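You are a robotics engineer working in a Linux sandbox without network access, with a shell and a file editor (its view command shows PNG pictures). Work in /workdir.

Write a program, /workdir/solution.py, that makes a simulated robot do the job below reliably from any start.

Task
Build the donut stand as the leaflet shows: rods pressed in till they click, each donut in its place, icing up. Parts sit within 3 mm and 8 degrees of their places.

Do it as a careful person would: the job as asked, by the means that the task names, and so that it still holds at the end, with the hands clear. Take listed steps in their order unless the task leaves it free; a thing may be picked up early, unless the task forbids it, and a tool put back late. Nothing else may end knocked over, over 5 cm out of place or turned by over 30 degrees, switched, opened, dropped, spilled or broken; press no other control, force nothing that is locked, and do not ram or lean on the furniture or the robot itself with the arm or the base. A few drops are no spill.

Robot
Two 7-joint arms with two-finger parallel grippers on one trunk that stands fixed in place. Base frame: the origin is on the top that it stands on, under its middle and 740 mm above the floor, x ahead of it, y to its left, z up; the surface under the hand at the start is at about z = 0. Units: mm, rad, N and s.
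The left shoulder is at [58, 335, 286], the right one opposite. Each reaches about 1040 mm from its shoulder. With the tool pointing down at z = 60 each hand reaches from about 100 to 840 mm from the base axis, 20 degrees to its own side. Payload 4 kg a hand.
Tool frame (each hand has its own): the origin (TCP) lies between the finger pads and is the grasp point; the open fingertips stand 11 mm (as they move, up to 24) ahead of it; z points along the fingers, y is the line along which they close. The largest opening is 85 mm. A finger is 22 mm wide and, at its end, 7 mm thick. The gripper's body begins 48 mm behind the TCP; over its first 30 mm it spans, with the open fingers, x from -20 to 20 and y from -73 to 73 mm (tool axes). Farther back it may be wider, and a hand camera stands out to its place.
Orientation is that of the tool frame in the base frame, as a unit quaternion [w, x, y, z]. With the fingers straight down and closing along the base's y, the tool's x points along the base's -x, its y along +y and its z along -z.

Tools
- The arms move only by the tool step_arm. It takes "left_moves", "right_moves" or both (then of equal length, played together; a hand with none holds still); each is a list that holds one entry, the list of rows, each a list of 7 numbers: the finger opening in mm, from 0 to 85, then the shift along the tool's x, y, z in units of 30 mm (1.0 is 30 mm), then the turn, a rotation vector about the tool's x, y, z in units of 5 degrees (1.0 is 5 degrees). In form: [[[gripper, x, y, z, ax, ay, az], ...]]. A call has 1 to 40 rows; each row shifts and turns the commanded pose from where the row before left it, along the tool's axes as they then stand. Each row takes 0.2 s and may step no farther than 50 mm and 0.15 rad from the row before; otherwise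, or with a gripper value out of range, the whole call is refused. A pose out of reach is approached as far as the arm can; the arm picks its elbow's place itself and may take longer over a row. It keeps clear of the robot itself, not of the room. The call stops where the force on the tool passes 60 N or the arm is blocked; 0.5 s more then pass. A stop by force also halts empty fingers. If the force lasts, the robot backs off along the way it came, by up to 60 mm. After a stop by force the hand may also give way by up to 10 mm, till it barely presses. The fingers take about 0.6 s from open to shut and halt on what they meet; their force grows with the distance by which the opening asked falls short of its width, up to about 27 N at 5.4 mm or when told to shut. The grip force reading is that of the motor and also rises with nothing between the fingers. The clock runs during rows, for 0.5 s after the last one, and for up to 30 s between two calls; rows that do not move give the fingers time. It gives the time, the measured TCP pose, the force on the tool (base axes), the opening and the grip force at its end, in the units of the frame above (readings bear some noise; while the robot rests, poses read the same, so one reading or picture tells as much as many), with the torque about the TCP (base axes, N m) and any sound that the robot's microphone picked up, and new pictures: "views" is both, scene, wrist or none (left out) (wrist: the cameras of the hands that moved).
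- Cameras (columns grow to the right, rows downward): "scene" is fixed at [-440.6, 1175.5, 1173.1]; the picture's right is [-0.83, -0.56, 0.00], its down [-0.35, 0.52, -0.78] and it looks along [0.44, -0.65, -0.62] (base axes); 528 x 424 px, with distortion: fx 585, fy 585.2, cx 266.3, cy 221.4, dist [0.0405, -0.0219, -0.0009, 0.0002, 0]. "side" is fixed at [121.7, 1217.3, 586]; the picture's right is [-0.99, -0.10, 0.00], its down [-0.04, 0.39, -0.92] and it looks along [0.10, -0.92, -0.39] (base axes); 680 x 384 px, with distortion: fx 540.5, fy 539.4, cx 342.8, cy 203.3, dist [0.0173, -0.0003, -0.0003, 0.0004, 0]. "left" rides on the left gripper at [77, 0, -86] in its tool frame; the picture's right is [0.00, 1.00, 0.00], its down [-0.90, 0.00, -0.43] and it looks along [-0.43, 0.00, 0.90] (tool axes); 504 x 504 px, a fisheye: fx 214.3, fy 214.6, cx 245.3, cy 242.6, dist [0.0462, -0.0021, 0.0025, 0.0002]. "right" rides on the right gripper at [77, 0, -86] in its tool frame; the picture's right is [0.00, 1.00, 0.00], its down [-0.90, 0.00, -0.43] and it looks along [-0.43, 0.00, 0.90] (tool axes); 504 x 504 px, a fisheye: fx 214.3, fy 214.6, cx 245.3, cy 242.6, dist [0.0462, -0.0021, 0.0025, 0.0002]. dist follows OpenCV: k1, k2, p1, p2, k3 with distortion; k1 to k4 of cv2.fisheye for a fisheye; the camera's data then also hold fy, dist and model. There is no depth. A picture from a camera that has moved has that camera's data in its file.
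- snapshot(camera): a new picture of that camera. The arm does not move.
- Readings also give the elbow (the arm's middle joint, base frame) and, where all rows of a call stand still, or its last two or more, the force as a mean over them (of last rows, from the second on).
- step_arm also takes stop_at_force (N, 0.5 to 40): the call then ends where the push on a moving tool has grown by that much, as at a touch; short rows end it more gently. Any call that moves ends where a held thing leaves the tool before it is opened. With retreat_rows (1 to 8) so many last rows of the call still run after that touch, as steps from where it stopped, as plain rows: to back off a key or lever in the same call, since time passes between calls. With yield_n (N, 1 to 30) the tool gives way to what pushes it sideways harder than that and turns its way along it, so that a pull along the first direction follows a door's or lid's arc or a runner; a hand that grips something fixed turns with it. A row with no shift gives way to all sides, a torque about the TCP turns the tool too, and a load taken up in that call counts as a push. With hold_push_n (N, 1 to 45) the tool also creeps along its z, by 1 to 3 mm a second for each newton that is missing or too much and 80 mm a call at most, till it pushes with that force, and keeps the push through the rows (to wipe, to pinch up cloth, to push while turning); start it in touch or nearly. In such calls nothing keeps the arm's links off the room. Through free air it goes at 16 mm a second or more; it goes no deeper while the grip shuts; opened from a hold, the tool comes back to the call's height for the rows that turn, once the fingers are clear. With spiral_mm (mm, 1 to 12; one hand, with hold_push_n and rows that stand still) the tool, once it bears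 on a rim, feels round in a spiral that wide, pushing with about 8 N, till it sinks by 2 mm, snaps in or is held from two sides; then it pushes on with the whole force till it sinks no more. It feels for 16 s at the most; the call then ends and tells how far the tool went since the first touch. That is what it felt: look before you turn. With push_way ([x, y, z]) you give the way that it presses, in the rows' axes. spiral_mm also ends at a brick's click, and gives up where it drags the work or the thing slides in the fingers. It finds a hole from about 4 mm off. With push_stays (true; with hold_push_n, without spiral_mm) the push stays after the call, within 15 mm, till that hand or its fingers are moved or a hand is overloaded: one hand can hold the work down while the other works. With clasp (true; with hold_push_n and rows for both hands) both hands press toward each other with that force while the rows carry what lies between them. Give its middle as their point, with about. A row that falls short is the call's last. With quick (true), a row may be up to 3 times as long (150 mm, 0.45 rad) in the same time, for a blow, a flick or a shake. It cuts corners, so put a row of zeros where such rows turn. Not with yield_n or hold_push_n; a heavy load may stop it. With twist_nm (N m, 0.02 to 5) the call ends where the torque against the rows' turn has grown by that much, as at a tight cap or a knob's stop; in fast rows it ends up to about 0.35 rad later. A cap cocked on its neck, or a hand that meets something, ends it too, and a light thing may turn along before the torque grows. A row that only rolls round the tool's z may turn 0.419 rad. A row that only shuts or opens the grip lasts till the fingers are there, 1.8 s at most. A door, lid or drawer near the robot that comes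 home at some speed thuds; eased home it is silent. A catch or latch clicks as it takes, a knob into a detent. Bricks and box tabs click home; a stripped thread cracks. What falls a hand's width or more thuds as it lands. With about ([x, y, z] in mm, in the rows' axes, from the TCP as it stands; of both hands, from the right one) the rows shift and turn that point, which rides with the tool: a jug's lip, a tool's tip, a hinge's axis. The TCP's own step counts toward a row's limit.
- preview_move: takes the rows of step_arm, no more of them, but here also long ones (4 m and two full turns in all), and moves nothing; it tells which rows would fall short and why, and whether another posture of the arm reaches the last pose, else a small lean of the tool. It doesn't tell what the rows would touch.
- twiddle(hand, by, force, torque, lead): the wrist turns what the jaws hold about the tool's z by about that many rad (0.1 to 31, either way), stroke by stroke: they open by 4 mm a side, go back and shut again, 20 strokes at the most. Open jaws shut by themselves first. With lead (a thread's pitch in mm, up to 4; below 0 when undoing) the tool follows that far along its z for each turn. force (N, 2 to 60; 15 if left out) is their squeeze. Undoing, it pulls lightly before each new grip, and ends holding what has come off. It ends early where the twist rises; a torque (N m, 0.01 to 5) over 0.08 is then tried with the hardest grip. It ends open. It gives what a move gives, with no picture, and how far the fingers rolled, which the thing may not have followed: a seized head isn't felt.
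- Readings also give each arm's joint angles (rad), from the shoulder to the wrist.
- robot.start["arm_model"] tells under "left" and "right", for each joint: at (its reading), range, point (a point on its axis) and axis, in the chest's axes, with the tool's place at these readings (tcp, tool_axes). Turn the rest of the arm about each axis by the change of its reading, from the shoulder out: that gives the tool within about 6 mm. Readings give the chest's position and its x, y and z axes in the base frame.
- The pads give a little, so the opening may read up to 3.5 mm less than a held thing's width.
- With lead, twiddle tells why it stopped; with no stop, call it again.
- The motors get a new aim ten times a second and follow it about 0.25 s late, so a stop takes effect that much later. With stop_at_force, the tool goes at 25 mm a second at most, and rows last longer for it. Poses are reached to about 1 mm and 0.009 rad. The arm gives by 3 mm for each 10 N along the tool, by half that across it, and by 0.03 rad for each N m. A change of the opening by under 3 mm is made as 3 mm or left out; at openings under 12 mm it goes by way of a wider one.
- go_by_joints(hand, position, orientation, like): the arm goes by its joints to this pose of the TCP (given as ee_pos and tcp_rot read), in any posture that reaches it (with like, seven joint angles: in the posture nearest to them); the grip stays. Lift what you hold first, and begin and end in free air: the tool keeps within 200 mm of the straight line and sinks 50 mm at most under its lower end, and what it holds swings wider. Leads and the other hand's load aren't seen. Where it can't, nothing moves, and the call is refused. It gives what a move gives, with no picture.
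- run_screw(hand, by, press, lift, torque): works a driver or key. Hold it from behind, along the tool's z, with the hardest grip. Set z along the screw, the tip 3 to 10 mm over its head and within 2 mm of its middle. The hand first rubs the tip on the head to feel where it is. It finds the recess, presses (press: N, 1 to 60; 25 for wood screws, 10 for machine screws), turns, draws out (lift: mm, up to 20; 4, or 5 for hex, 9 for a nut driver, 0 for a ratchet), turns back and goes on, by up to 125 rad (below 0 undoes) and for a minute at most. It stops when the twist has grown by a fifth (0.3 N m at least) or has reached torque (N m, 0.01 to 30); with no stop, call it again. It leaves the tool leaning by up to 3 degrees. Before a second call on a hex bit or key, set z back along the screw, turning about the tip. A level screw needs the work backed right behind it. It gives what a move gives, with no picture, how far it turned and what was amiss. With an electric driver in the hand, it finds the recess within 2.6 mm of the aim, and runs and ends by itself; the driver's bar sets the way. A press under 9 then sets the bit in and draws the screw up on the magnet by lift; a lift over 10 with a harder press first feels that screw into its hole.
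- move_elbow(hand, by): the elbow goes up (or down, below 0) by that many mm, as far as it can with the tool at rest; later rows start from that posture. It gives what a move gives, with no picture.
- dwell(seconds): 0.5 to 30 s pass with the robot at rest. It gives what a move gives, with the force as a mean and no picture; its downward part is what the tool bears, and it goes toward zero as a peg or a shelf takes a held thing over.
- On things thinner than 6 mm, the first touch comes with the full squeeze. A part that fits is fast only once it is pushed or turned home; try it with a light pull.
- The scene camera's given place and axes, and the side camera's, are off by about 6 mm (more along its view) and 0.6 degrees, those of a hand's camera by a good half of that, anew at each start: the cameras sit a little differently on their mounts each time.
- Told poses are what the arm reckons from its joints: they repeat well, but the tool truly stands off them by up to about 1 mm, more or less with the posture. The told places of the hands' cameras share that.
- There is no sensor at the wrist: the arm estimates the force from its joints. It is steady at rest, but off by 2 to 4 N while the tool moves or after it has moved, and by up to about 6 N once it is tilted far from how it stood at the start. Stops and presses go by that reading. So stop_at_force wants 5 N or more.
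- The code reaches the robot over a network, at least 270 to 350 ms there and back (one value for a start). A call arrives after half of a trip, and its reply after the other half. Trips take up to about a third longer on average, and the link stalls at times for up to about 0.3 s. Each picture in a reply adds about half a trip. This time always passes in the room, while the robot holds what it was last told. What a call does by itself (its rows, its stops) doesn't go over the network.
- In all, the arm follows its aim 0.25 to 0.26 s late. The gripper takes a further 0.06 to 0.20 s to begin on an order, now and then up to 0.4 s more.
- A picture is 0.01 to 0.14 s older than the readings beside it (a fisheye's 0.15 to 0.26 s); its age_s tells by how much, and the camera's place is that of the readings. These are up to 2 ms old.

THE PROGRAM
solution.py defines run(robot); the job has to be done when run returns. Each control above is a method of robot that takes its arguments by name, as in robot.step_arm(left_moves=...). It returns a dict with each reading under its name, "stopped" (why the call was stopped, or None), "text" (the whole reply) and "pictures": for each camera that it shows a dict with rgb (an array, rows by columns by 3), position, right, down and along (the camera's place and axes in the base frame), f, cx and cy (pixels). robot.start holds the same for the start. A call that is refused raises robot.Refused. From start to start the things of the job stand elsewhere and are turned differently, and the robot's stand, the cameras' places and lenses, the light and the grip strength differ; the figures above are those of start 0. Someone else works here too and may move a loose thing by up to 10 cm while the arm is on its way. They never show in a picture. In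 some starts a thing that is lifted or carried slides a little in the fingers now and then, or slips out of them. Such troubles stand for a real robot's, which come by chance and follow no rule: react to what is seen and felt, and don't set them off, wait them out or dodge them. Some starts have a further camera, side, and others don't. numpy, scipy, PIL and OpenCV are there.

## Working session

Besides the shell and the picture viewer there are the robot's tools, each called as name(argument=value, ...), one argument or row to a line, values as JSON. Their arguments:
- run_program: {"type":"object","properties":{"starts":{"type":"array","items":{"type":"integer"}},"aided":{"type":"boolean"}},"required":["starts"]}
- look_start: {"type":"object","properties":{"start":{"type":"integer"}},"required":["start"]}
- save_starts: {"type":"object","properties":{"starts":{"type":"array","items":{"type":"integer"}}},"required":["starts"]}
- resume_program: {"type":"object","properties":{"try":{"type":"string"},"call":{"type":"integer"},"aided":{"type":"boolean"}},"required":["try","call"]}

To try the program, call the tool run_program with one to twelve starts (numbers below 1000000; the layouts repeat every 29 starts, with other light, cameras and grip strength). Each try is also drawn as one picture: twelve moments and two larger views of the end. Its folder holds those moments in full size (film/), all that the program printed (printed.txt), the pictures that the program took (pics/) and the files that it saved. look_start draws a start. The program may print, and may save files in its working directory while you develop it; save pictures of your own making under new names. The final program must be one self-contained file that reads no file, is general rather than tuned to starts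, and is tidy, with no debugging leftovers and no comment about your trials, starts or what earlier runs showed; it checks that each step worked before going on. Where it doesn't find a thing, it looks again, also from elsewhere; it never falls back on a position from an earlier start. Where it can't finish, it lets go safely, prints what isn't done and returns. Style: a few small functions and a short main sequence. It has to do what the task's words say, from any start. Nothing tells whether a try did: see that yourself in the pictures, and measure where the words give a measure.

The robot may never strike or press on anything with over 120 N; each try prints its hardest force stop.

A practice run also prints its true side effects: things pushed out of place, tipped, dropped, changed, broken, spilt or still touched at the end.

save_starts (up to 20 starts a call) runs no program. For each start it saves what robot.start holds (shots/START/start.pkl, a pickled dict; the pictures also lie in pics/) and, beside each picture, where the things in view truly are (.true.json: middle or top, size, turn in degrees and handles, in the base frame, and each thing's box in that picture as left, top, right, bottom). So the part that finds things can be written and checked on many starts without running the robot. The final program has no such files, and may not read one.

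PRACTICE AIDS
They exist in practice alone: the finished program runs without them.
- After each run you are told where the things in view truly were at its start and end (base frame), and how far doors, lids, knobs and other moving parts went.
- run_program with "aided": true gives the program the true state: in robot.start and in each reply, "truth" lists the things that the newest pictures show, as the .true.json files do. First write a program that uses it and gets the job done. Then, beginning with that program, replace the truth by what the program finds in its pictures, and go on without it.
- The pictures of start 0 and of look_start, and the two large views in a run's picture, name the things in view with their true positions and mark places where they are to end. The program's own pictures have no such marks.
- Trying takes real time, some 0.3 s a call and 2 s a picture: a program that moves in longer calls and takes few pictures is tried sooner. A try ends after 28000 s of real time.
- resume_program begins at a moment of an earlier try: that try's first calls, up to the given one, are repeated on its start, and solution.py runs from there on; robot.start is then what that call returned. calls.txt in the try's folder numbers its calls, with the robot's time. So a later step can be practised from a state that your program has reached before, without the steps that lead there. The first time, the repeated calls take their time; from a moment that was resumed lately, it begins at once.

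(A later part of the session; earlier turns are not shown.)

```bash
cd /workdir && cat src/p3_picture.py src/p4_find.py src/p5_edges.py src/p5b_fallen.py
```

```text
# ---------------------------------------------------------------- pictures


class Picture:
    """A hand camera's picture, with what the hand and other things hide in it."""

    def __init__(self, shot, arm):
        self.shot, self.mounting = shot, arm.mounting
        rgb = cv2.GaussianBlur(shot['rgb'].astype(np.float32), (0, 0), 0.6)
        grey = (rgb.min(2) > 0.72 * rgb.max(2)) & (rgb.min(2) > 80) & (rgb.max(2) < 245)
        tint = np.median(rgb[grey] / rgb[grey].mean(1, keepdims=True), 0)
        self.rgb = np.maximum(rgb / tint.astype(np.float32), rgb * (rgb > 245))
        self.open = np.zeros(rgb.shape[:2], np.uint8)
        cv2.circle(self.open, (round(shot['cx']), round(shot['cy'])), 240, 1, -1)
        for piece in gripper(arm.width):
            self.hide(arm.point + arm.turn.apply(piece))
        self.bench_grey = np.median(self.plan(arm.point * [1, 1, 0], 200, 8)[1][..., 0])

    def pose(self, mounting=None):
        """The camera's place and axes, corrected by its mounting error (mm, degrees)."""
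        error = self.mounting if mounting is None else mounting
        axes = np.array([self.shot['right'], self.shot['down'], self.shot['along']], float)
        return self.shot['position'] + error[:3] @ axes, Rot.from_rotvec(-error[3:], degrees=True).as_matrix() @ axes

    def project(self, points, mounting=None):
        place, axes = self.pose(mounting)
        local = (points - place) @ axes.T
        off = np.hypot(local[..., 0], local[..., 1]) + 1e-9
        angle = np.arctan2(off, local[..., 2])
        bent = angle * np.polyval([*self.shot['dist'][::-1], 1], np.minimum(angle, 1.6) ** 2) / off
        return local[..., :2] * bent[..., None] * [self.shot['f'], self.shot['fy']] + [self.shot['cx'], self.shot['cy']]

    def hide(self, points):
        cv2.fillConvexPoly(self.open, cv2.convexHull(self.project(points).round().astype(np.int32)), 0)

    def behind(self, parts):
        """Marks what the parts hide."""
        for part in parts:
            for shell in part.shells():
                self.hide(shell)
        return self

    def read(self, pixels):
        """Colours at the pixels, and whether each is in plain view."""
        grid = pixels.reshape(-1, pixels.shape[-2], 2).astype(np.float32)
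        values = cv2.remap(self.rgb, grid, None, cv2.INTER_LINEAR)
        seen = cv2.remap(self.open, grid, None, cv2.INTER_NEAREST) > 0
        return values.reshape(*pixels.shape[:-1], -1), seen.reshape(pixels.shape[:-1])

    def plan(self, middle, reach, cell):
        """The level plane round the middle as seen from above: its points, colours and what is seen."""
        ticks = np.arange(-reach, reach + cell / 2, cell)
        points = middle + np.stack([*np.meshgrid(ticks, ticks), np.zeros((len(ticks),) * 2)], -1)
        return points, *self.read(self.project(points))


# ---------------------------------------------------------------- finding things by colour

# log red/green, log blue/green, least and most brightness
COLOURS = {
    'strawberry': (0.5, 0.13, 90, 300), 'vanilla': (0.06, -0.12, 110, 300), 'chocolate': (0.41, -0.21, 40, 190),
    'dough': (0.36, -0.53, 90, 300), 'disc': (0.23, -0.38, 105, 300), 'rack': (0.2, -0.14, 35, 135),
    'rose': (0.88, 0.08, 40, 300), 'horseshoe': (-0.48, -0.34, 35, 300), 'trophy': (-0.25, 0.49, 40, 300),
}


def field(x0, x1, y0, y1, pitch=6):
    xs, ys = (np.linspace(a, b, int((b - a) / pitch) + 1) for a, b in ((x0, x1), (y0, y1)))
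    return np.array([(x, y, 0) for x in xs for y in ys])


def border(x0, x1, y0, y1, pitch=6):
    points = field(x0, x1, y0, y1, pitch)
    return points[np.isin(points[:, 0], (x0, x1)) | np.isin(points[:, 1], (y0, y1))]


def likeness(rgb, name):
    """How much each pixel looks like the named thing, 0 to 1; glare may have paled its colour."""
    *hue, least, most = COLOURS[name]
    logs, bright, hue = np.log(rgb + 3), rgb.max(-1), np.array(hue)
    colour = logs[..., ::2] - logs[..., 1:2]
    depth = np.clip(colour @ hue / (hue @ hue), np.interp(bright, [225, 265], [1, 0.65]), 1.3)
    off = np.linalg.norm(colour - depth[..., None] * hue, axis=-1) / (0.055 + 0.13 * np.linalg.norm(hue))
    return np.clip(1.6 - off, 0, 1) * np.clip(np.minimum(bright - least, most - bright) / 20, 0, 1)


def search(picture, layers, marks, middle, reach, yaws=(0,), cell=3.0):
    """Scores a pattern of marks (points, layer, weight) at all places; gives places, scores and yaws."""
    half = int(max(np.linalg.norm(points, axis=1).max() for points, _, _ in marks) / cell) + 2
    places, rgb, seen = picture.plan(middle, (round(reach / cell) + half) * cell, cell)
    maps = np.dstack(layers(rgb, seen)).astype(np.float32)
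    scores = []
    for yaw in yaws:
        kernel = np.zeros((2 * half + 1, 2 * half + 1, maps.shape[2]), np.float32)
        for points, layer, weight in marks:
            x, y, _ = (spin(yaw).apply(points) / cell + half).round().astype(int).T
            np.add.at(kernel, (y, x, layer), weight / len(points))
        scores.append(cv2.matchTemplate(maps, kernel, cv2.TM_CCORR))
    places = places[half:-half, half:-half]
    on_bench = (places[..., 0] > 40) & (places[..., 0] < 500)
    return places, np.max(scores, 0) * on_bench, np.array(yaws)[np.argmax(scores, 0)]


def best_frame(places, scores, yaws):
    best = np.unravel_index(scores.argmax(), scores.shape)
    return scores[best], np.array([*places[best][:2], yaws[best]], float)


def spot_base(picture, middle, reach, yaws=range(0, 360, 3)):
    """A white slab with three dark bushes and a dark slot; gives a score and its frame."""
    bushes = np.vstack([circle(3, 6) + [*bush, 0] for bush in BUSHES.values()])
    marks = [(field(-135, 135, -35, 55, 15), 0, 0.5), (border(-138, 138, -62, 61), 0, 1.0),
             (border(-153, 153, -76, 76), 0, -0.6), (field(-34, 34, -54, -48, 3), 0, -0.5), (bushes, 0, -0.4)]
    return best_frame(*search(picture, lambda rgb, seen: [np.where(seen, np.minimum(rgb[..., 2] / 210, 1), 0.6)],
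                              marks, np.array([*middle[:2], BASE_TOP]), reach, yaws))


def spot_rack(picture, middle, reach, yaws=range(0, 360, 4)):
    """A dark wooden board, at first with three oak discs across it; gives a score and its frame."""
    discs = np.vstack([circle(16, 10) + [x, 0, 0] for x in (-75, 0, 75)])
    marks = [(field(-95, 95, -130, 78, 15), 0, 0.5), (border(-98, 98, -134, 81), 0, 0.5),
             (border(-112, 112, -148, 95), 0, -0.5), (discs, 1, 0.5)]
    return best_frame(*search(picture, lambda rgb, seen: [likeness(rgb, 'rack') * seen, likeness(rgb, 'disc') * seen],
                              marks, np.array([*middle[:2], RACK_TOP + 3]), reach, yaws))


def spot_rings(picture, name, middle, reach):
    """The discs, or donuts of one icing, whose tops lie at the middle's height; gives scores and places."""
    body = np.vstack([circle(radius, 36) for radius in (11, 15, 19, 22, 24)])
    marks = [(body, 0, 1.0), (np.vstack([circle(30, 36), circle(34, 36)]), 0, -1.0), (circle(1.5, 4), 0, -0.25)]
    places, scores, _ = search(picture, lambda rgb, seen: [np.where(seen, likeness(cv2.medianBlur(rgb, 5), name), 0.2)],
                               marks, middle, reach, cell=1.5)
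    scores = cv2.GaussianBlur(scores, (0, 0), 1)
    peaks = (scores == cv2.dilate(scores, np.ones((35, 35)))) & (scores > 0.3)
    return sorted(zip(scores[peaks], places[peaks]), key=lambda found: -found[0])


def brass(rgb):
    return np.clip(2 * np.log((rgb[..., 0] + rgb[..., 1] + 10) / (2 * rgb[..., 2] + 10)) - 0.8, 0, 1)


def spot_rod_end(picture, end, is_top):
    """An end of an upright rod, which may glare; gives a score and its place."""
    def layers(rgb, seen):
        return [np.where(seen, np.maximum(brass(rgb), np.clip((rgb[..., 1] - 215) / 30, 0, 0.8)), 0.2)]

    tip, out = circle(1, 16)[circle(1, 16)[:, 0] > 0], (end - picture.pose()[0]) * (1 if is_top else -1)
    sides = np.vstack([field(-16, 0, y, y, 1) for y in (-5.5, 5.5)])
    marks = [(field(-16, 0, -2.5, 2.5, 1), 0, 0.65), (sides, 0, -0.65), (2.5 * tip, 0, 0.35), (5.5 * tip, 0, -0.35)]
    score, frame = best_frame(*search(picture, layers, marks, end, 22, bearing_of(out) + np.arange(-30, 31, 10), 0.7))
    return score, np.array([*frame[:2], end[2]]) + unit(out * [1, 1, 0]) * is_top


def spot_bar(picture, length, middle, reach, yaws=range(0, 180, 3), cell=2.0):
    """A brass bar, as it shows on the level of the middle; gives a score and its frame."""
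    def layers(rgb, seen):
        return [np.where(seen, np.clip((rgb[..., 1] - rgb[..., 2] - 12) / 30, 0, 1), 0.1)]

    marks = [(field(1 - length / 2, length / 2 - 1, -2.5, 2.5, 1), 0, 1.0),
             (np.vstack([field(-length / 2, length / 2, y, y, 1) for y in (-10, 10)]), 0, -1.0)]
    return best_frame(*search(picture, layers, marks, middle, reach, yaws, cell))


def spot_bar_ends(picture, length, middle):
    """Where a fallen rod's ends show on the level of the middle; if it is propped up, it seems longer or shorter."""
    def fullest(spans, *where):
        return max(((*spot_bar(picture, span, *where), span) for span in spans), key=lambda f: (f[0] - 0.35) * f[2])

    _, frame, span = fullest(length * np.arange(0.6, 1.7, 0.08), middle, 60)
    score, frame, span = fullest(span + np.arange(-10, 11, 2), at(frame, middle * UP), 10,
                                 frame[2] + np.arange(-3, 3.1, 0.5), 0.8)
    return score, at(frame, [[x, 0, middle[2]] for x in (-span / 2, span / 2)])


# ---------------------------------------------------------------- measuring things by their edges


def round_edge(centre, radius, count=24):
    """An edge as rows of a point, its outward way and its way along."""
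    out = circle(1, count)
    return np.stack([centre + radius * out, out, np.cross(UP, out)], 1)


def straight_edge(start, end, out, pitch=4):
    start, end = np.array(start, float), np.array(end, float)
    points = np.linspace(start, end, int(np.linalg.norm(end - start) / pitch) + 3)[1:-1]
    return np.stack(np.broadcast_arrays(points, np.array(out, float), unit(end - start)), 1)


def square_edge(x0, x1, y0, y1, z, pitch=4):
    return np.vstack([straight_edge((x0, y, z), (x1, y, z), (0, s, 0), pitch) for y, s in ((y0, -1), (y1, 1))] +
                     [straight_edge((x, y0, z), (x, y1, z), (s, 0, 0), pitch) for x, s in ((x0, -1), (x1, 1))])


def placed(edge, pose):
    """The edge moved to a pose: x, y, yaw and a rise."""
    moved = edge @ spin(pose[2]).as_matrix().T
    moved[:, 0] += [pose[0], pose[1], pose[3]]
    return moved


def faces_camera(edge, pose, picture):
    """For each point of a slab's top edge, whether the side face under it is turned to the camera."""
    moved = placed(edge, pose)
    return ((picture.pose()[0] - moved[:, 0]) * moved[:, 1]).sum(1) > 0


def outline(part, picture):
    """The edge of a round part as the camera sees it, in the part's own frame."""
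    edge = round_edge([0, 0, 0], 1, 48)
    out = edge[:, 1]
    sight = part.foot + part.width / 2 * out + min(part.height, 22) / 2 * UP - picture.pose()[0]
    normal = unit(out - UP * (out * sight).sum(1, keepdims=True) / sight[:, 2:])
    if part.kind == 'donut':
        bulge = np.array([10.5, 10.5, 13])
        edge[:, 0] = 16 * out + 13 * UP + unit(normal * bulge) * bulge
    elif part.kind == 'rod':
        edge[:, 0] = 3.3 * out
    else:
        edge[:, 0] = part.width / 2 * out + UP * min(part.height, 22) * (normal[:, 2:] > 0)
    edge[:, 1] = normal
    return edge[normal[:, 2] < 0] if part.kind == 'rod' else edge


def trace(picture, edge, reach, rise):
    """Finds the edge in the picture, up to reach pixels across it: pixels, normals, and which are sound.

    Across it, outward, the colours weighted by rise grow; with no rise any change of colour counts."""
    pixels = picture.project(edge[:, 0])
    normals = unit(picture.project(edge[:, 0] + 0.1 * edge[:, 2]) - pixels)[:, ::-1] * [1, -1]
    normals *= np.sign(((picture.project(edge[:, 0] + 0.1 * edge[:, 1]) - pixels) * normals).sum(1))[:, None]
    steps = np.arange(-reach - 1, reach + 1.1, 0.5)
    rgb, seen = picture.read(pixels[:, None] + steps[:, None] * normals[:, None])
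    change = rgb[:, 4:] - rgb[:, :-4]
    change = np.linalg.norm(change, axis=2) / 1.7 if rise is None else change @ rise
    best = change[:, 1:-1].argmax(1) + 1
    before, peak, after = (change[np.arange(len(best)), best + k] for k in (-1, 0, 1))
    offset = steps[best + 2] + 0.25 * (before - after) / np.minimum(before - 2 * peak + after, -1e-6)
    sound = (peak > 14) & (peak >= before) & (peak >= after)
    return pixels + offset[:, None] * normals, normals, sound & seen.all(1), seen.all(1)


def misfit(picture, edge, traced, mounting=None):
    pixels, normals, sound, _ = traced
    return ((picture.project(edge[sound, 0], mounting) - pixels[sound]) * normals[sound]).sum(1)


def fit(picture, edges, guess, leeway, reaches=(5, 3, 2)):
    """Fits a thing's edges (edge, rise, weight) from a guessed pose that may be off by about leeway.

    Gives the pose and the share of the edge in view that was found."""
    guess, leeway = np.array(guess, float), np.array(leeway, float)
    pose, edges = guess, [edge for edge in edges if len(edge[0])]
    for reach in reaches:
        traces = [trace(picture, placed(edge, pose), reach, rise) for edge, rise, _ in edges]

        def errors(shift):
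            return [misfit(picture, placed(edge, guess + shift * leeway), traced) * weight
                    for (edge, _, weight), traced in zip(edges, traces)]

        shift = least_squares(lambda s: np.concatenate([*errors(s), 0.5 * s]), (pose - guess) / leeway,
                              loss='soft_l1' if reach > 2 else 'cauchy', f_scale=0.5, x_scale=1 / leeway).x
        pose = guess + shift * leeway
    found = sum((abs(error) < 0.9 * weight).sum() for error, (_, _, weight) in zip(errors(shift), edges))
    return pose, found / max(sum(traced[3].sum() for traced in traces), 0.2 * sum(len(e[0]) for e in edges))


BRASS_EDGE = np.vstack([square_edge(-38.7, 38.7, SLOT[1] - 6.7, SLOT[1] + 6.7, BASE_TOP, 3)] +
                       [round_edge([*bush, BASE_TOP], 8.3) for bush in BUSHES.values()])
BASE_EDGE = square_edge(-144.2, 144.2, -66.85, 66.85, BASE_TOP, 6)
RACK_EDGE = square_edge(-104.3, 104.3, -138.7, 89.2, RACK_TOP)
RED, GREEN, BLUE = np.eye(3)


def fit_base(picture, guess):
    far_edge = BASE_EDGE[~faces_camera(BASE_EDGE, guess, picture)]
    edges = [(BRASS_EDGE, BLUE, 1), (far_edge, -(RED + GREEN + BLUE) / 3, 0.7)]
    return fit(picture, edges, guess, [2, 2, 0.5, 1], (4, 2))


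def fit_rack(picture, guess):
    edge = RACK_EDGE.copy()
    edge[faces_camera(edge, guess, picture), 0, 2] = 0
    return fit(picture, [(edge, BLUE, 1)], guess, [4, 4, 2, 0.5], (7, 4, 2))


def locate(picture, frame, fit_slab, spot_slab):
    """A slab's frame and the share of its edge that was found; if much is missed, it is sought round about."""
    pose, share = fit_slab(picture, [*frame, 0])
    if share < 0.85:
        rough = spot_slab(picture, frame, 110, frame[2] + np.arange(-30, 31, 3))[1]
        shifts = itertools.product((0, -9, 9), (0, -9, 9), (0, -4, 4))
        best, most = max((fit_slab(picture, [*(start + shift), 0]) for shift in shifts for start in (frame, rough)),
                         key=lambda found: found[1])
        if most > max(0.6, share + 0.1):
            pose, share = fit_slab(picture, [*best[:3], 0])
    return pose[:3], share


def calibrate(pictures, frames):
    """The camera's mounting error and the base's frame, from views of the base's brass from several sides."""
    traces = [trace(p, placed(BRASS_EDGE, pose), 2, BLUE) for p, pose in zip(pictures, frames)]

    def errors(x):
        mounting, frame, slips = x[:6], x[6:9], x[9:].reshape(-1, 4)
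        views = [misfit(picture, placed(BRASS_EDGE, np.append(frame, 0) + slip * [1, 1, 0.15, 1]), traced, mounting)
                 for picture, traced, slip in zip(pictures, traces, slips)]
        return np.concatenate([*views, 1.0 * x[9:], 0.15 * mounting[:3], 1.0 * mounting[3:]])

    start = np.concatenate([np.zeros(6), frames[0][:3], np.zeros(4 * len(pictures))])
    start = least_squares(errors, start).x
    x = least_squares(errors, start, loss='soft_l1', f_scale=0.5).x
    return x[:6], x[6:9]


# ---------------------------------------------------------------- finding a finial or the sign in any pose

# half width and half height of a ring on the figure, and its rise over the middle of the cap
FIGURES = {'rose': (11, 11, 36), 'trophy': (12, 7, 40), 'horseshoe': (15, 15, 34)}


def looks(picture, name, rgb):
    """How much colours look like the part's body, like its print, and like its white card."""
    logs, bright = np.log(rgb + 3), rgb[..., 0] / picture.bench_grey
    red, yellow = logs[..., 0] - logs[..., 1], logs[..., 1] - logs[..., 2]
    card = np.clip(2.5 - 14 * np.ptp(logs, axis=-1), 0, 1) * np.clip(4 * (bright - 1), 0, 1)
    if name == 'sign':
        slate = np.clip(6 * (0.8 - bright), 0, 1) * np.clip(2.5 - 16 * abs(red + 0.03), 0, 1)
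        return slate, np.clip(8 * yellow, 0, 1) * (abs(red) < 0.1), card
    cap = likeness(rgb, name)
    return cap, cap if name == 'rose' else np.clip(5 * yellow - 0.4, 0, 1) * (red > 0), card


def spot_stray(picture, name, near):
    """A finial's cap or the sign, roughly, and rather near a place than far from it; gives a score and its frame."""
    body, around = (field(-30, 30, -6, 6, 3), border(-46, 46, -34, 34)) if name == 'sign' else (circle(5), circle(24))
    places, scores, yaws = search(picture, lambda rgb, seen: [np.where(seen, looks(picture, name, rgb)[0], 0.2)],
                                  [(body, 0, 1), (around, 0, -0.8)], near * [1, 1, 0] + 14 * UP, 300, range(0, 180, 10))
    return best_frame(places, scores - np.linalg.norm(places[..., :2] - near[:2], axis=-1) / 500, yaws)


def showing(picture, name, places, turns, points):
    """The mean looks of points on the part, for each of its poses."""
    rgb, seen = picture.read(picture.project(places[:, None] + points @ turns.inv().as_matrix()))
    return np.where(seen, looks(picture, name, rgb), 0.3).mean(-1)


def upright(points):
    return points[:, [0, 2, 1]]


def finial_scores(picture, name, places, turns):
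    """How well the cap's outline and the figure show, for each pose of the cap's middle."""
    see, ring = functools.partial(showing, picture, name, places, turns), circle(1, 16)
    sight = turns.inv().apply(unit(picture.pose()[0] - places))
    across = unit(np.cross(sight, UP))[:, None]
    out = ring[:, :1] * across + ring[:, 1:2] * np.cross(sight[:, None], across)
    rim = 11.5 * unit(out * [1, 1, 0]) + 11 * np.sign(out * UP)
    cap = 0.5 * see(0.8 * rim)[0] + 0.5 * see(0.4 * rim)[0] - 0.7 * see(rim + 2.5 * out)[0]
    width, height, rise = FIGURES[name]
    figure, beside = (see(upright(ring * [width + more, height + more, 0]) + rise * UP) for more in (0, 10))
    _, ink, card = figure - beside
    return cap + 0.5 * card + 0.8 * ink * (sight[:, 1] < 0)


def sign_scores(picture, name, places, turns):
    """How well the plate and the letters in its upper half show, for each pose of its middle."""
    blank, edge, beside, letters = (showing(picture, name, places, turns, upright(points)) for points in (
        field(-30, 30, -12, -1, 5), border(-34, 34, -16, 16, 5), border(-41, 41, -23, 23, 8), field(-26, 26, 4, 11, 3)))
    return 0.4 * blank[0] + 0.6 * edge[0] - 0.6 * beside[0] + 0.5 * letters[1]


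def climb(pictures, name, near, reach, climbers=80, tries=25):
    """The pose that shows best in the pictures, by climbing from many; gives its score, place and turn."""
    def score():
        return np.mean([(sign_scores if name == 'sign' else finial_scores)(p, name, places, turns) for p in pictures], 0)

    dice = np.random.default_rng(0)
    places, turns = near + dice.normal(0, reach, (6000, 3)), Rot.random(6000, dice)
    best = np.argsort(-score())[:climbers]
    for spread in (5, 4, 3, 2, 1.5, 1, 0.5):
        steps = dice.normal(0, spread, (climbers * tries, 6)) * (np.arange(climbers * tries) % tries > 0)[:, None]
        places = places[best.repeat(tries)] + steps[:, :3] * min(1, reach / 5)
        turns = turns[best.repeat(tries)] * Rot.from_rotvec(steps[:, 3:] / 18)
        scores = score()
        best = scores.reshape(climbers, tries).argmax(1) + tries * np.arange(climbers)
    return scores.max(), places[scores.argmax()], turns[scores.argmax()]
```

```bash
cd /workdir && cat src/p6_plan.py src/p7_job.py
```

```text
# ---------------------------------------------------------------- choosing how to take and set a part

ROBOT_BLOCKS = [(0, 0, 0, 0, 0, 58, 80), (-20, 0, 0, 95, 34, 0, 110), (-100, 0, 0, 100, 0, 25, 2000),
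                (60, 330, 0, 0, 0, 56, 400), (60, -330, 0, 0, 0, 56, 400)]
ALL_ROUND = tuple(range(0, 360, 20))
FINIAL_PITCHES = (0, -12, 12, -24, 24, -34)


@dataclass
class Grasp:
    """A way to hold a part. The offset leads from its foot to the TCP, with x along the camera's heading."""
    pitch: float
    offset: np.ndarray
    width: float
    slack: float
    headings: tuple = ALL_ROUND
    cost: float = 0.0

    @property
    def opening(self):
        return min(85, self.width + self.slack)

    def pose(self, part, heading):
        """The TCP and the tool's turn at the part; for a lying rod, heading 180 makes the other end its foot."""
        if part.lying and heading:
            part, heading = Part(part.name, part.along(1), part.yaw + 180, -part.axis), 0
        return part.foot + part.axes(heading).apply(self.offset), part.axes(heading) * attitude(0, self.pitch)


@dataclass
class Approach:
    """A vertical way down to a part or its place: from top by clear to low."""
    cost: float
    heading: float
    turn: Rot
    top: np.ndarray
    clear: np.ndarray
    low: np.ndarray

    def reached_by(self, arm):
        """Brings the hand to clear, if it can go on from there."""
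        return arm.jump(self.top, self.turn, [self.clear, self.low]) and arm.move(self.clear)

    def leave(self, arm):
        """Takes the hand straight up, and on to the top."""
        arm.move(np.array([*arm.aim[:2], self.clear[2]]))
        arm.move(self.top)


def tip_offset(pitch, width, above, along=0.0):
    """The offset that brings the pads' lowest corners so far above the part's foot."""
    lean = np.radians(abs(pitch))
    return np.array([along - pitch / 7, 0, above + fingertip(width) * np.cos(lean) + 11 * np.sin(lean)])


def grasps(part):
    if part.lying:
        depth, spots = {'finial': (10, [18]), 'sign': (1.5, [19])}.get(part.kind, (2.5, part.height / 2 + np.r_[0, -15, 15]))
        return [Grasp(p, [depth, 0, spot] - attitude(0, p).apply([-11, 0, fingertip(part.width)]), part.width, 14,
                      cost=abs(p - 45) / 40 + abs(spot - spots[0]) / 30) for p in (45, 55, 35) for spot in spots]
    if part.kind == 'rod':
        return [Grasp(p, part.height * UP - attitude(0, p).apply([-0.6 * p, 0, -43]), 8, 30, cost=abs(p) / 20)
                for p in (0, -10, 10, -20, 20)]
    if part.kind == 'finial':
        return [Grasp(p, tip_offset(p, 23, 4), 23, 14, (askew, 180 + askew), abs(p) / 50 + abs(askew) / 60)
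                for p in FINIAL_PITCHES for askew in (0, -12, 12, -22, 22)]
    if part.kind == 'sign':
        faces = [Grasp(p, tip_offset(p, 6, 25, -np.sign(p) * end), 6, 10, (0, 180))
                 for p, end in ((14, 29), (20, 29), (20, 22), (26, 22), (32, 15), (35, 18)) for p in (p, -p)]
        return faces + [Grasp(p, tip_offset(p, 72, 26), 72, 13, (90, 270)) for p in (12, 20, 30, 36, -30, -38)]
    costs = {-48: 0, -42: 0.2} if part.name == 'dough' else {-36: 0, -28: 0.1, 0: 0.2, -15: 0.3}
    return [Grasp(p, tip_offset(p, part.width, 2 if part.kind == 'disc' else 3), part.width, 13, cost=cost)
            for p, cost in costs.items()]


def gap_at(point, turn, opening, blocks, free_to=0.0):
    """How far the hand stays from the blocks and from the leaflet that leans at the back, behind free_to."""
    points = point + turn.apply(hull(opening))
    leaflet = 0.85 * (max(435, free_to) + 0.6 * points[:, 2] - points[:, 0])
    return min(clearance(points, blocks), leaflet[points[:, 2] < 275].min(initial=100))


def approach(side, part, grasp, heading, blocks):
    """The approach to the part from a heading, or None where the arm or the hand has no room."""
    low, turn = grasp.pose(part, heading)
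    tops = [(apart(block, low), block[6]) for block in blocks if block[6] < 300] + [(0, part.along(1)[2])]
    clear = low + UP * max(60, max(top for distance, top in tops if distance < 130) + 15 - part.foot[2])
    top = aloft(side, clear, turn, max(160, *(top for _, top in tops)) + 60 + grasp.offset[2])
    room = best_posture(side, [top, clear, low], turn)[1]
    other_arm = (85, -480 * SIGN[side], 0, 10, 150, 75, 2000)
    free_to = max(part.foot[0], part.along(1)[0]) + min(part.width / 2, 27)
    gap = gap_at(low, turn, grasp.opening, [*blocks, other_arm], free_to) if room > -0.04 else 0
    return Approach(6 / (gap + 1) + 0.15 / (room + 0.1), heading, turn, top, clear, low) if gap > 1.5 else None


def let_go_early(goal, grasp, rod):
    """How far above its place a ring must be let go, so that the rod does not reach the hand."""
    points = grasp.offset + attitude(0, grasp.pitch).apply(hull(grasp.width))
    roof = points[np.hypot(points[:, 0], points[:, 1]) < 8, 2].min(initial=500)
    return max(0.0, rod.foot[2] + rod.height + 6 - roof - goal.foot[2])


def setting(side, goal, grasp, built, blocks):
    """The approaches to a part's place."""
    rods = [part for part in built if part.kind == 'rod' and apart(part.foot, goal.foot) < 10]
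    early = let_go_early(goal, grasp, rods[0]) if goal.is_ring and rods else 0
    raised = Part(goal.name, goal.foot + early * UP, goal.yaw)
    ways = [way for heading in grasp.headings if (way := approach(side, raised, grasp, heading, blocks))]
    for way in ways:
        way.cost += early / 25
    return ways


def turning_cost(part, taken, set_down):
    """Finials must keep their front; the sign reads the same from both sides."""
    return 0 if taken == set_down or part.lying else {'finial': np.inf, 'sign': 3}.get(part.kind, 0)


# ---------------------------------------------------------------- the bench


class Bench:
    """What is known of the bench: the base, the rack, the loose parts and those that are built in."""

    def __init__(self, robot):
        self.arms = {side: Arm(robot, side) for side in SIGN}
        self.base = self.rack = self.busy = self.load = self.mishap = None
        self.loose, self.built, self.fences, self.tray = [], [], [], []
        self.setbacks = collections.Counter()

    def use(self, side):
        """Gives the arm, with the other out of its way."""
        if self.busy != side:
            self.arms['left' if side == 'right' else 'right'].park()
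        self.busy = side
        return self.arms[side]

    def parts_but(self, name):
        return [part for part in self.loose + self.built if part.name != name]

    def update(self, part):
        """Notes where a loose part, of which there is only one, is now."""
        self.loose = [other for other in self.loose if other.name != part.name] + [part]

    def blocks(self, without=None):
        """What the hand has to keep clear of, as it goes for a part."""
        parts = [part for part in self.loose + self.built if part is not without]
        slabs = [(*self.base, 144, 67, 0, BASE_TOP), (*at(self.rack, [0, -25, 0])[:2], self.rack[2], 104, 114, 0, RACK_TOP)]
        ground = min(self.floor(without.along(share)) for share in (0.1, 0.5)) if without else np.inf
        slabs = [slab for slab in slabs if slab[6] > ground]
        return ROBOT_BLOCKS + self.fences + slabs + [block for part in parts for block in part.blocks()]

    def look(self, arm, without=None):
        """A picture in which what the parts hide is marked."""
        return arm.look().behind(part for part in self.loose + self.built if part is not without)

    def floor(self, place):
        """The height of what a part would lie on."""
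        for frame, edge in ((self.rack, RACK_EDGE), (self.base, BASE_EDGE)):
            local, corners = within(frame, place), edge[:, 0]
            if (local > corners.min(0))[:2].all() and (local < corners.max(0))[:2].all():
                return corners[0, 2]
        return TRAY_TOP if not self.tray or min(apart(place, spot) for spot in self.tray) < 62 else 0.0

    def in_rack(self, name):
        return Part(name, at(self.rack, KIT[name][3]), self.rack[2], racked=True)

    def goal(self, name, place):
        """The part as it is to sit."""
        kind = KIT[name][0]
        foot = at(self.base, [*BUSHES.get(place, SLOT), SEAT if kind in ('rod', 'sign') else BASE_TOP])
        pile = [part for part in self.built if apart(part.foot, foot) < 10]
        if kind == 'finial':
            foot[2] = pile[0].foot[2] + pile[0].height - CAP_DEPTH
        elif kind in ('disc', 'donut'):
            foot[2] += sum(part.height for part in pile[1:])
        return Part(name, foot, self.base[2])

    def measure(self, which, picture, least=0.0):
        """Measures the base or the rack anew, with what stands on it; tells whether it was found.

        A shift of less than the least is put down to the picture."""
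        old, in_rack = getattr(self, which), [part for part in self.loose if part.racked]
        riders, *ways = (self.built, fit_base, spot_base) if which == 'base' else (in_rack, fit_rack, spot_rack)
        frame, share = locate(picture, old, *ways)
        note(which, frame - old, share)
        if share > 0.45 and apart(frame, old) >= least:
            for part in riders:
                part.foot, part.yaw = at(frame, within(old, part.foot)), part.yaw + frame[2] - old[2]
            setattr(self, which, frame)
        return share > 0.45


def calibration_views(bench, side):
    """Poses above the base from well spread headings, as pairs of a high and a low point."""
    middle, chosen = at(bench.base, [0, 0, BASE_TOP]), []
    for pitch, count in ((0, 3), (-30, 2)):
        views = []
        for yaw in range(0, 360, 15):
            turn = attitude(yaw, pitch)
            low = aloft(side, middle - turn.apply([50, 0, 110]), turn, 0)
            high = aloft(side, low, turn, 250)
            if (turn.inv().apply(middle - low)[0] > 20 and best_posture(side, [high, low], turn)[1] > 0.1
                    and min(gap_at(p, turn, 85, bench.blocks()) for p in (low, (low + high) / 2)) > 20):
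                views.append((yaw, turn, high, low))
        chosen += max(itertools.combinations(views, min(count, len(views))), key=lambda group: min(
            (abs((a[0] - b[0] + 180) % 360 - 180) for a, b in itertools.combinations(group, 2)), default=0))
    return chosen


def calibrate_arm(bench, side):
    arm, pictures, poses = bench.use(side), [], []
    for _, turn, high, low in calibration_views(bench, side):
        if not (arm.swing(high, turn, [low]) and arm.reaches([low])):
            continue
        for point in ([high, low] if not pictures else [low]):
            arm.move(point)
            picture = arm.look()
            frame = spot_base(picture, bench.base, 120)[1]
            pose, share = fit(picture, [(BRASS_EDGE, BLUE, 1)], [*frame, 0], [4, 4, 2, 4])
            if share > 0.6:
                pictures.append(picture)
                poses.append(pose)
        arm.move(high)
    if len(pictures) > 1:
        arm.mounting[:], bench.base = calibrate(pictures, poses)
    note('calibrated', side, len(pictures), arm.mounting, bench.base)


def look_over(bench, first=0):
    """Pictures of the whole bench from high above: each time round there are more, from other places."""
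    pictures = []
    for x, shift in np.roll([(330, 0), (260, 150), (400, -150)], -first, 0):
        for side, y in (('right', -620), ('right', -200), ('left', 220)):
            arm = bench.use(side)
            if arm.jump(np.array([x, y + shift, 330.0]), attitude(180)):
                pictures.append(arm.look().behind(bench.built))
        yield pictures


def clearest(spot, pictures):
    return max((spot(p, [270, p.pose()[0][1]], 260) for p in pictures), key=lambda found: found[0])


def find_rings(bench, pictures, name):
    """The discs or donuts of a kind that are not yet built in, each as seen from nearest above."""
    floor, rise = (RACK_TOP, 11) if name == 'disc' else (TRAY_TOP, 21)
    found = []
    for picture in pictures:
        camera = picture.pose()[0]
        for score, place in spot_rings(picture, name, np.array([270, camera[1], floor + rise]), 300):
            ground = bench.floor(place)
            place = camera + (place - camera) * (ground + rise - camera[2]) / (place[2] - camera[2])
            found += [(score - apart(place, camera) / 1500, place - rise * UP)] if score > 0.47 else []
    parts = []
    for _, foot in sorted(found, key=lambda f: -f[0]):
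        if all(apart(foot, part.foot) > 40 for part in parts):
            parts.append(Part(name, foot))
    return parts[:3 - sum(part.name == name for part in bench.built)]


def take_stock(bench, pictures):
    """Finds the loose parts anew; tells whether all are there."""
    done = [part.name for part in bench.built]
    bench.loose = [bench.in_rack(name) for name, (*_, home) in KIT.items() if home and name not in done]
    for name in ('disc' if done.count('disc') < 3 else 'dough', 'chocolate', 'strawberry', 'vanilla'):
        bench.loose += find_rings(bench, pictures, name)
    note('stock', bench.rack, len(bench.loose) + len(bench.built))
    return len(bench.loose) + len(bench.built) == len(STEPS)


def survey(bench):
    """Finds everything from high above and calibrates both cameras on the base."""
    for arm in bench.arms.values():
        arm.rise()
    for pictures in look_over(bench):
        (base_score, bench.base), (rack_score, bench.rack) = (clearest(s, pictures) for s in (spot_base, spot_rack))
        note('survey', base_score, rack_score)
        if take_stock(bench, pictures) and base_score > 0.5 and rack_score > 0.75:
            break
    if base_score < 0.4 or rack_score < 0.6:
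        raise Trouble('the base or the rack is not to be seen')
    left = max(part.foot[1] for part in bench.loose)
    right = at(bench.rack, RACK_EDGE[:, 0])[:, 1].min()
    bench.fences = [(300, left + 295, 0, 500, 200, 0, 100), (300, right - 230, 0, 500, 200, 0, 70)]
    for side in SIGN:
        calibrate_arm(bench, side)
    bench.rack = clearest(spot_rack, pictures)[1]
    take_stock(bench, pictures)
    bench.tray = [part.foot for part in bench.loose if part.kind == 'donut']
```

```bash
cd /workdir && cat src/p8_hand.py
```

```text
# ---------------------------------------------------------------- taking a part


@dataclass
class Load:
    """A part in a hand, and the heading from which it was taken; its foot lies at inside, in the tool frame."""
    arm: Arm
    part: Part
    grasp: Grasp
    heading: float
    inside: np.ndarray

    def foot(self):
        return self.arm.point + self.arm.turn.apply(self.inside)

    def found_at(self, foot):
        self.inside = self.arm.turn.inv().apply(foot - self.arm.point)

    def bring(self, foot, stride=40, **feel):
        """Moves the foot to a point, from where the readings put it now."""
        return self.arm.move(self.arm.aim + foot - self.foot(), stride, **feel)

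    def sightings(self):
        """Where a donut shows between the fingers."""
        if self.part.kind != 'donut':
            return []
        return [place for _, place in spot_rings(self.arm.look(), self.part.name, self.foot() + 21 * UP, 10)]

    def is_there(self):
        """A donut is held so lightly that it may be seen where it is not felt."""
        return self.arm.holds() or bool(self.sightings())


def options(bench, goal):
    """Ways to take a part for a goal, as cost, side, part, grasp and approach; little room at either end costs."""
    parts, found = [part for part in bench.loose if part.name == goal.name], []
    for side, grasp in itertools.product(SIGN, grasps(parts[0]) if parts else []):
        settings = setting(side, goal, grasp, bench.built, bench.blocks(parts[0] if goal.home else None))
        cost = grasp.cost + 0.3 * (side != bench.busy) + 0.5 * bench.setbacks[goal.name, side, grasp.pitch]
        for part in parts if settings else []:
            blocks = bench.blocks(part)
            headings = grasp.headings if not part.lying else (0, 180) if part.kind == 'rod' else (0,)
            for way in filter(None, (approach(side, part, grasp, heading, blocks) for heading in headings)):
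                onward = min(s.cost + turning_cost(part, way.heading, s.heading) for s in settings)
                found.append((cost + way.cost + onward, side, part, grasp, way))
    return [choice for choice in found if choice[0] < np.inf]


def measure_lean(picture, rod):
    """A rod that has been handled may lean in its hole."""
    score, top = spot_rod_end(picture, rod.along(1), True)
    note('lean', score, top - rod.along(1))
    if score < 0.5 or apart(top, rod.foot) > rod.height / 11:
        raise Trouble('it does not stand where it was sought')
    if apart(top, rod.foot) > 3:
        pivot = rod.foot + 8 * UP
        rod.axis = unit(top - pivot)
        rod.foot = pivot - 8 * rod.axis


def measure_ring(picture, part, reach):
    """Where a disc or donut is, within reach of where it is thought to be."""
    found = spot_rings(picture, part.name, part.foot + UP * min(part.height, 21), reach)
    if not found:
        raise Trouble('it is not where it should be')
    guess = Part(part.name, np.array([*found[0][1][:2], part.foot[2]]))
    pose, share = fit(picture, [(outline(guess, picture), None, 1)], [*guess.foot[:2], 0, guess.foot[2]],
                      [2, 2, 0.01, 0.3], (4, 2))
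    note('ring', found[0][0], guess.foot - part.foot, pose[[0, 1, 3]] - part.foot, share)
    return np.array([*pose[:2], part.foot[2]]) if share > 0.4 else guess.foot


def reach_round(arm, part, low, up):
    """Lowers the open fingers round the part; beside one that lies they feel for the ground. Gives their place."""
    arm.move(low + 55 * up)
    arm.move(low + 40 * up)
    if not arm.move(arm.aim + low + 8 * part.lying * up - arm.point, 10, stop_at_force=7):
        raise Trouble('the fingers met something')
    if part.lying:
        low = low if arm.sink(15) else arm.point + 1.2 * UP
        arm.move(low)
    return low


def shut_gently(arm):
    """Shuts on a donut no farther than it takes to feel it."""
    for opening in (49, 47.5, 46):
        arm.grip(opening + 9, opening + 6, opening + 3, opening)
        felt = np.mean([arm.rest() for _ in range(4)])
        note('felt', opening, arm.width, felt)
        if felt > 0.7:
            break


def close_on(bench, arm, part, grasp, way):
    """Shuts the fingers on the part and lifts it."""
    (low, turn), up = grasp.pose(part, way.heading), UP if part.lying else part.axis
    arm.face(turn)
    low = reach_round(arm, part, low, up)
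    if part.is_ring and apart(measure_ring(bench.look(arm, part), part, 15), part.foot) > 4:
        raise Trouble('it is not between the fingers')
    if part.kind == 'donut':
        shut_gently(arm)
    else:
        arm.grip(0)
        arm.rest()
    note('grip', arm.width, arm.squeeze, arm.point - low)
    if not arm.holds() or not -12 < arm.width - grasp.width < 3:
        arm.grip(grasp.opening)
        raise Trouble('the fingers missed it')
    foot = low - (turn * attitude(0, grasp.pitch).inv()).apply(grasp.offset)
    bench.load = arm.load = Load(arm, part, grasp, way.heading, arm.turn.inv().apply(foot - arm.point) * [1, 0, 1])
    bench.loose.remove(part)
    arm.move(low + 25 * up, 8)
    arm.move(arm.aim + way.clear - way.low - 25 * UP)
    arm.move(way.top)


def go_over(bench, choices):
    """Brings an open hand over a part by the cheapest choice that the arm can do; gives arm, part, grasp and way."""
    for _, side, part, grasp, way in sorted(choices, key=lambda choice: choice[0])[:6]:
        note('take', part.name, side, grasp.pitch, grasp.width, way.heading, way.cost)
        arm = bench.use(side)
        arm.grip(grasp.opening)
        if way.reached_by(arm):
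            return arm, part, grasp, way
    raise Trouble('it is not to be seen, or no hand has room at it')


def take(bench, goal):
    arm, part, grasp, way = go_over(bench, options(bench, goal))
    arm.move(way.low + 70 * UP)
    if part.is_ring:
        part.foot = measure_ring(bench.look(arm, part), part, 25)
    elif part.racked and not bench.measure('rack', bench.look(arm)):
        raise Trouble('the rack is not where it was')
    if part.kind == 'rod' and not part.lying and bench.setbacks[part.name]:
        measure_lean(arm.look(), part)
    close_on(bench, arm, part, grasp, way)


# ---------------------------------------------------------------- setting a part

# where to try for a hole, in turn, with x along the hand's heading
TRIES = sorted(np.vstack([[0, 0, 0], field(-2.6, 2.6, -2.6, 2.6, 1.29)]), key=lambda p: np.hypot(p[0], 1.3 * p[1]))[:22]


def touch_down(load, spot):
    """Touches a rod down on a level spot, to learn how far it stands out of the fingers."""
    load.bring(spot + 28 * UP)
    if load.bring(spot - 10 * UP, CREEP, stop_at_force=TOUCH):
        raise Trouble('the rod does not touch down')
    note('touch', load.foot() - spot, load.arm.force)
    load.found_at(np.array([*load.foot()[:2], spot[2]]))
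    load.bring(spot + 4 * UP)


def follow_foot(load):
    """A rod that was picked up lying is held by the pads' corners, and swings a little at each touch."""
    score, foot = spot_rod_end(load.arm.look(), load.foot(), False)
    note('follow', score, spin(-heading_of(load.arm.turn)).apply(foot - load.foot()))
    if score > 0.6:
        load.found_at(foot)


def measure_foot(load):
    """Looks at a held rod's foot against the white base."""
    picture, (x, y, z) = load.arm.look(), load.foot()
    pose, share = fit(picture, [(outline(Part(load.part.name, load.foot()), picture), BLUE, 1)], [x, y, 0, z],
                      [2, 2, 0.01, 0.01], (4, 2))
    note('foot', spin(-heading_of(load.arm.turn)).apply(pose[[0, 1, 3]] - [x, y, z]), share)
    if share > 0.5:
        load.found_at(pose[[0, 1, 3]])


def thread(load, mouth, depth, above=12):
    """Lowers the foot through the mouth; where it lands on the rim, lifts it and tries a little aside.

    Tells whether it then came to bear on something, short of the depth."""
    arm = load.arm
    for offset in TRIES:
        if load.part.lying and load.part.kind == 'rod':
            follow_foot(load)
        spot = mouth + spin(heading_of(arm.facing)).apply(offset)
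        load.bring(spot + above * UP)
        free = load.bring(spot - 5 * UP, CREEP, stop_at_force=TOUCH) and arm.sink(depth - 5)
        sunk = mouth[2] - load.foot()[2]
        note('tried', offset, spin(-heading_of(arm.facing)).apply(load.foot() - mouth), depth, arm.force)
        if free or sunk > 6:
            return not free
        above = 4 - sunk
        arm.move(arm.aim + 4 * UP)
    raise Trouble('it does not go in')


def release(bench):
    arm = bench.load.arm
    arm.grip(bench.load.grasp.opening)
    bench.load = None
    arm.move(arm.aim + 15 * UP, 8)


def set_rod(bench, goal, way, mouth):
    """Presses it down till it clicks; if that takes much, it slides up in the fingers till the palm bears on it."""
    load, arm = bench.load, bench.load.arm
    touch_down(load, mouth + arm.facing.apply([0, 15, 0]))
    measure_foot(load)
    arm.clicks = 0
    thread(load, mouth, BASE_TOP - SEAT + 3, above=4)
    if not arm.clicks and load.foot()[2] > SEAT + 3.5:
        raise Trouble('it jams in the bush')
    while not arm.clicks:
        if arm.force[2] > 55 or arm.point[2] + 48 < goal.height:
            raise Trouble('it did not click')
        arm.move(arm.aim - 3 * UP)
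    note('pressed', arm.point, arm.force)
    arm.move(arm.point)
    release(bench)


def set_ring(bench, goal, way, mouth):
    """Leads it down its rod and looks whether it lies in its place; if it slips on the way, it gets there too."""
    load, arm = bench.load, bench.load.arm
    ahead = spin(heading_of(arm.turn)).apply([1, 0, 0])
    for place in load.sightings()[:1]:
        note('sighted', (place - load.foot()) @ ahead)
        load.found_at(load.foot() + 0.5 * ((place - load.foot()) @ ahead) * ahead)
    level = (way.low - load.grasp.offset)[2] + (0.5 if goal.kind == 'disc' else 1.5)
    try:
        thread(load, mouth, mouth[2] - level)
        for _ in range(3):
            if load.foot()[2] > level + 4:
                note('bound', load.foot()[2] - level, arm.force)
                arm.sink(arm.aim[2] - arm.point[2] + load.foot()[2] - level)
    except Slipped:
        print(f'The {goal.name} slipped as it was led down.')
    release(bench)
    arm.move(np.array([*arm.aim[:2], way.clear[2]]))
    measure_ring(arm.look(), goal, 8)


def set_finial(bench, goal, way, mouth):
    try:
        if not thread(bench.load, mouth, CAP_DEPTH + 5):
            raise Trouble('it does not come to rest on its rod')
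    except Slipped:
        print(f'The {goal.name} slipped as it was set on.')
    release(bench)


def square(bench, finial):
    """Pinches a finial's flat figure, which turns it true to the base; tells whether it is there."""
    figure = Part(finial.name, finial.foot + spin(finial.yaw).apply([0, -6.7, 0]), finial.yaw,
                  Rot.from_euler('xz', [-FIGURE_LEAN, finial.yaw], degrees=True).apply(UP))
    pinches = [Grasp(p, tip_offset(p, 3, 48), 3, 34, cost=abs(p) / 50) for p in FINIAL_PITCHES]
    arm, _, pinch, way = go_over(bench, [
        (way.cost + pinch.cost + 0.5 * (side != bench.busy), side, figure, pinch, way)
        for side, pinch, heading in itertools.product(SIGN, pinches, (0, 180))
        if (way := approach(side, figure, pinch, heading, bench.blocks(finial)))])
    if not arm.move(way.low, 10, stop_at_force=7):
        raise Trouble('the fingers met something')
    arm.grip(0)
    note('pinch', arm.width, arm.squeeze, arm.force)
    there = 0.8 < arm.width < 9
    arm.grip(pinch.opening)
    way.leave(arm)
    return there


def set_sign(bench, goal, way, mouth):
    if not thread(bench.load, mouth, BASE_TOP - SEAT + 5):
        raise Trouble('it does not come to rest in the slot')
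    release(bench)


def carry(bench, goal, grasp):
    """Brings the load above its goal; gives the way by which it is to go down."""
    load = bench.load
    ways = setting(load.arm.side, goal, grasp, bench.built, bench.blocks())
    costs = [way.cost + turning_cost(load.part, load.heading, way.heading) for way in ways]
    for k in np.argsort(costs)[:5]:
        note('set', ways[k].heading, costs[k])
        if costs[k] < np.inf and ways[k].reached_by(load.arm):
            return ways[k]
    raise Trouble('its place is out of reach')


def build_in(bench, place):
    """Carries the load to its place, measures the base once more, and sets it there."""
    load, goal = bench.load, bench.goal(bench.load.part.name, place)
    arm, way = load.arm, carry(bench, goal, load.grasp)
    level = max([rod.along(1)[2] for rod in bench.built if apart(rod.foot, goal.foot) < 10], default=BASE_TOP)
    load.bring(np.array([*goal.foot[:2], level + (55 if level == BASE_TOP else 35)]))
    bench.measure('base', bench.look(arm).behind([Part(goal.name, load.foot(), goal.yaw)]))
    goal = bench.goal(goal.name, place)
    arm.face(load.grasp.pose(goal, way.heading)[1])
    setter = {'rod': set_rod, 'finial': set_finial, 'sign': set_sign}.get(goal.kind, set_ring)
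    setter(bench, goal, way, np.array([*goal.foot[:2], level]))
    bench.built.append(goal)
    way.leave(arm)
    if goal.kind == 'rod':
        bench.measure('base', bench.look(arm), least=3)
    if goal.kind == 'finial' and not square(bench, goal):
        bench.built.remove(goal)
        raise Trouble('it is not on its rod')
```

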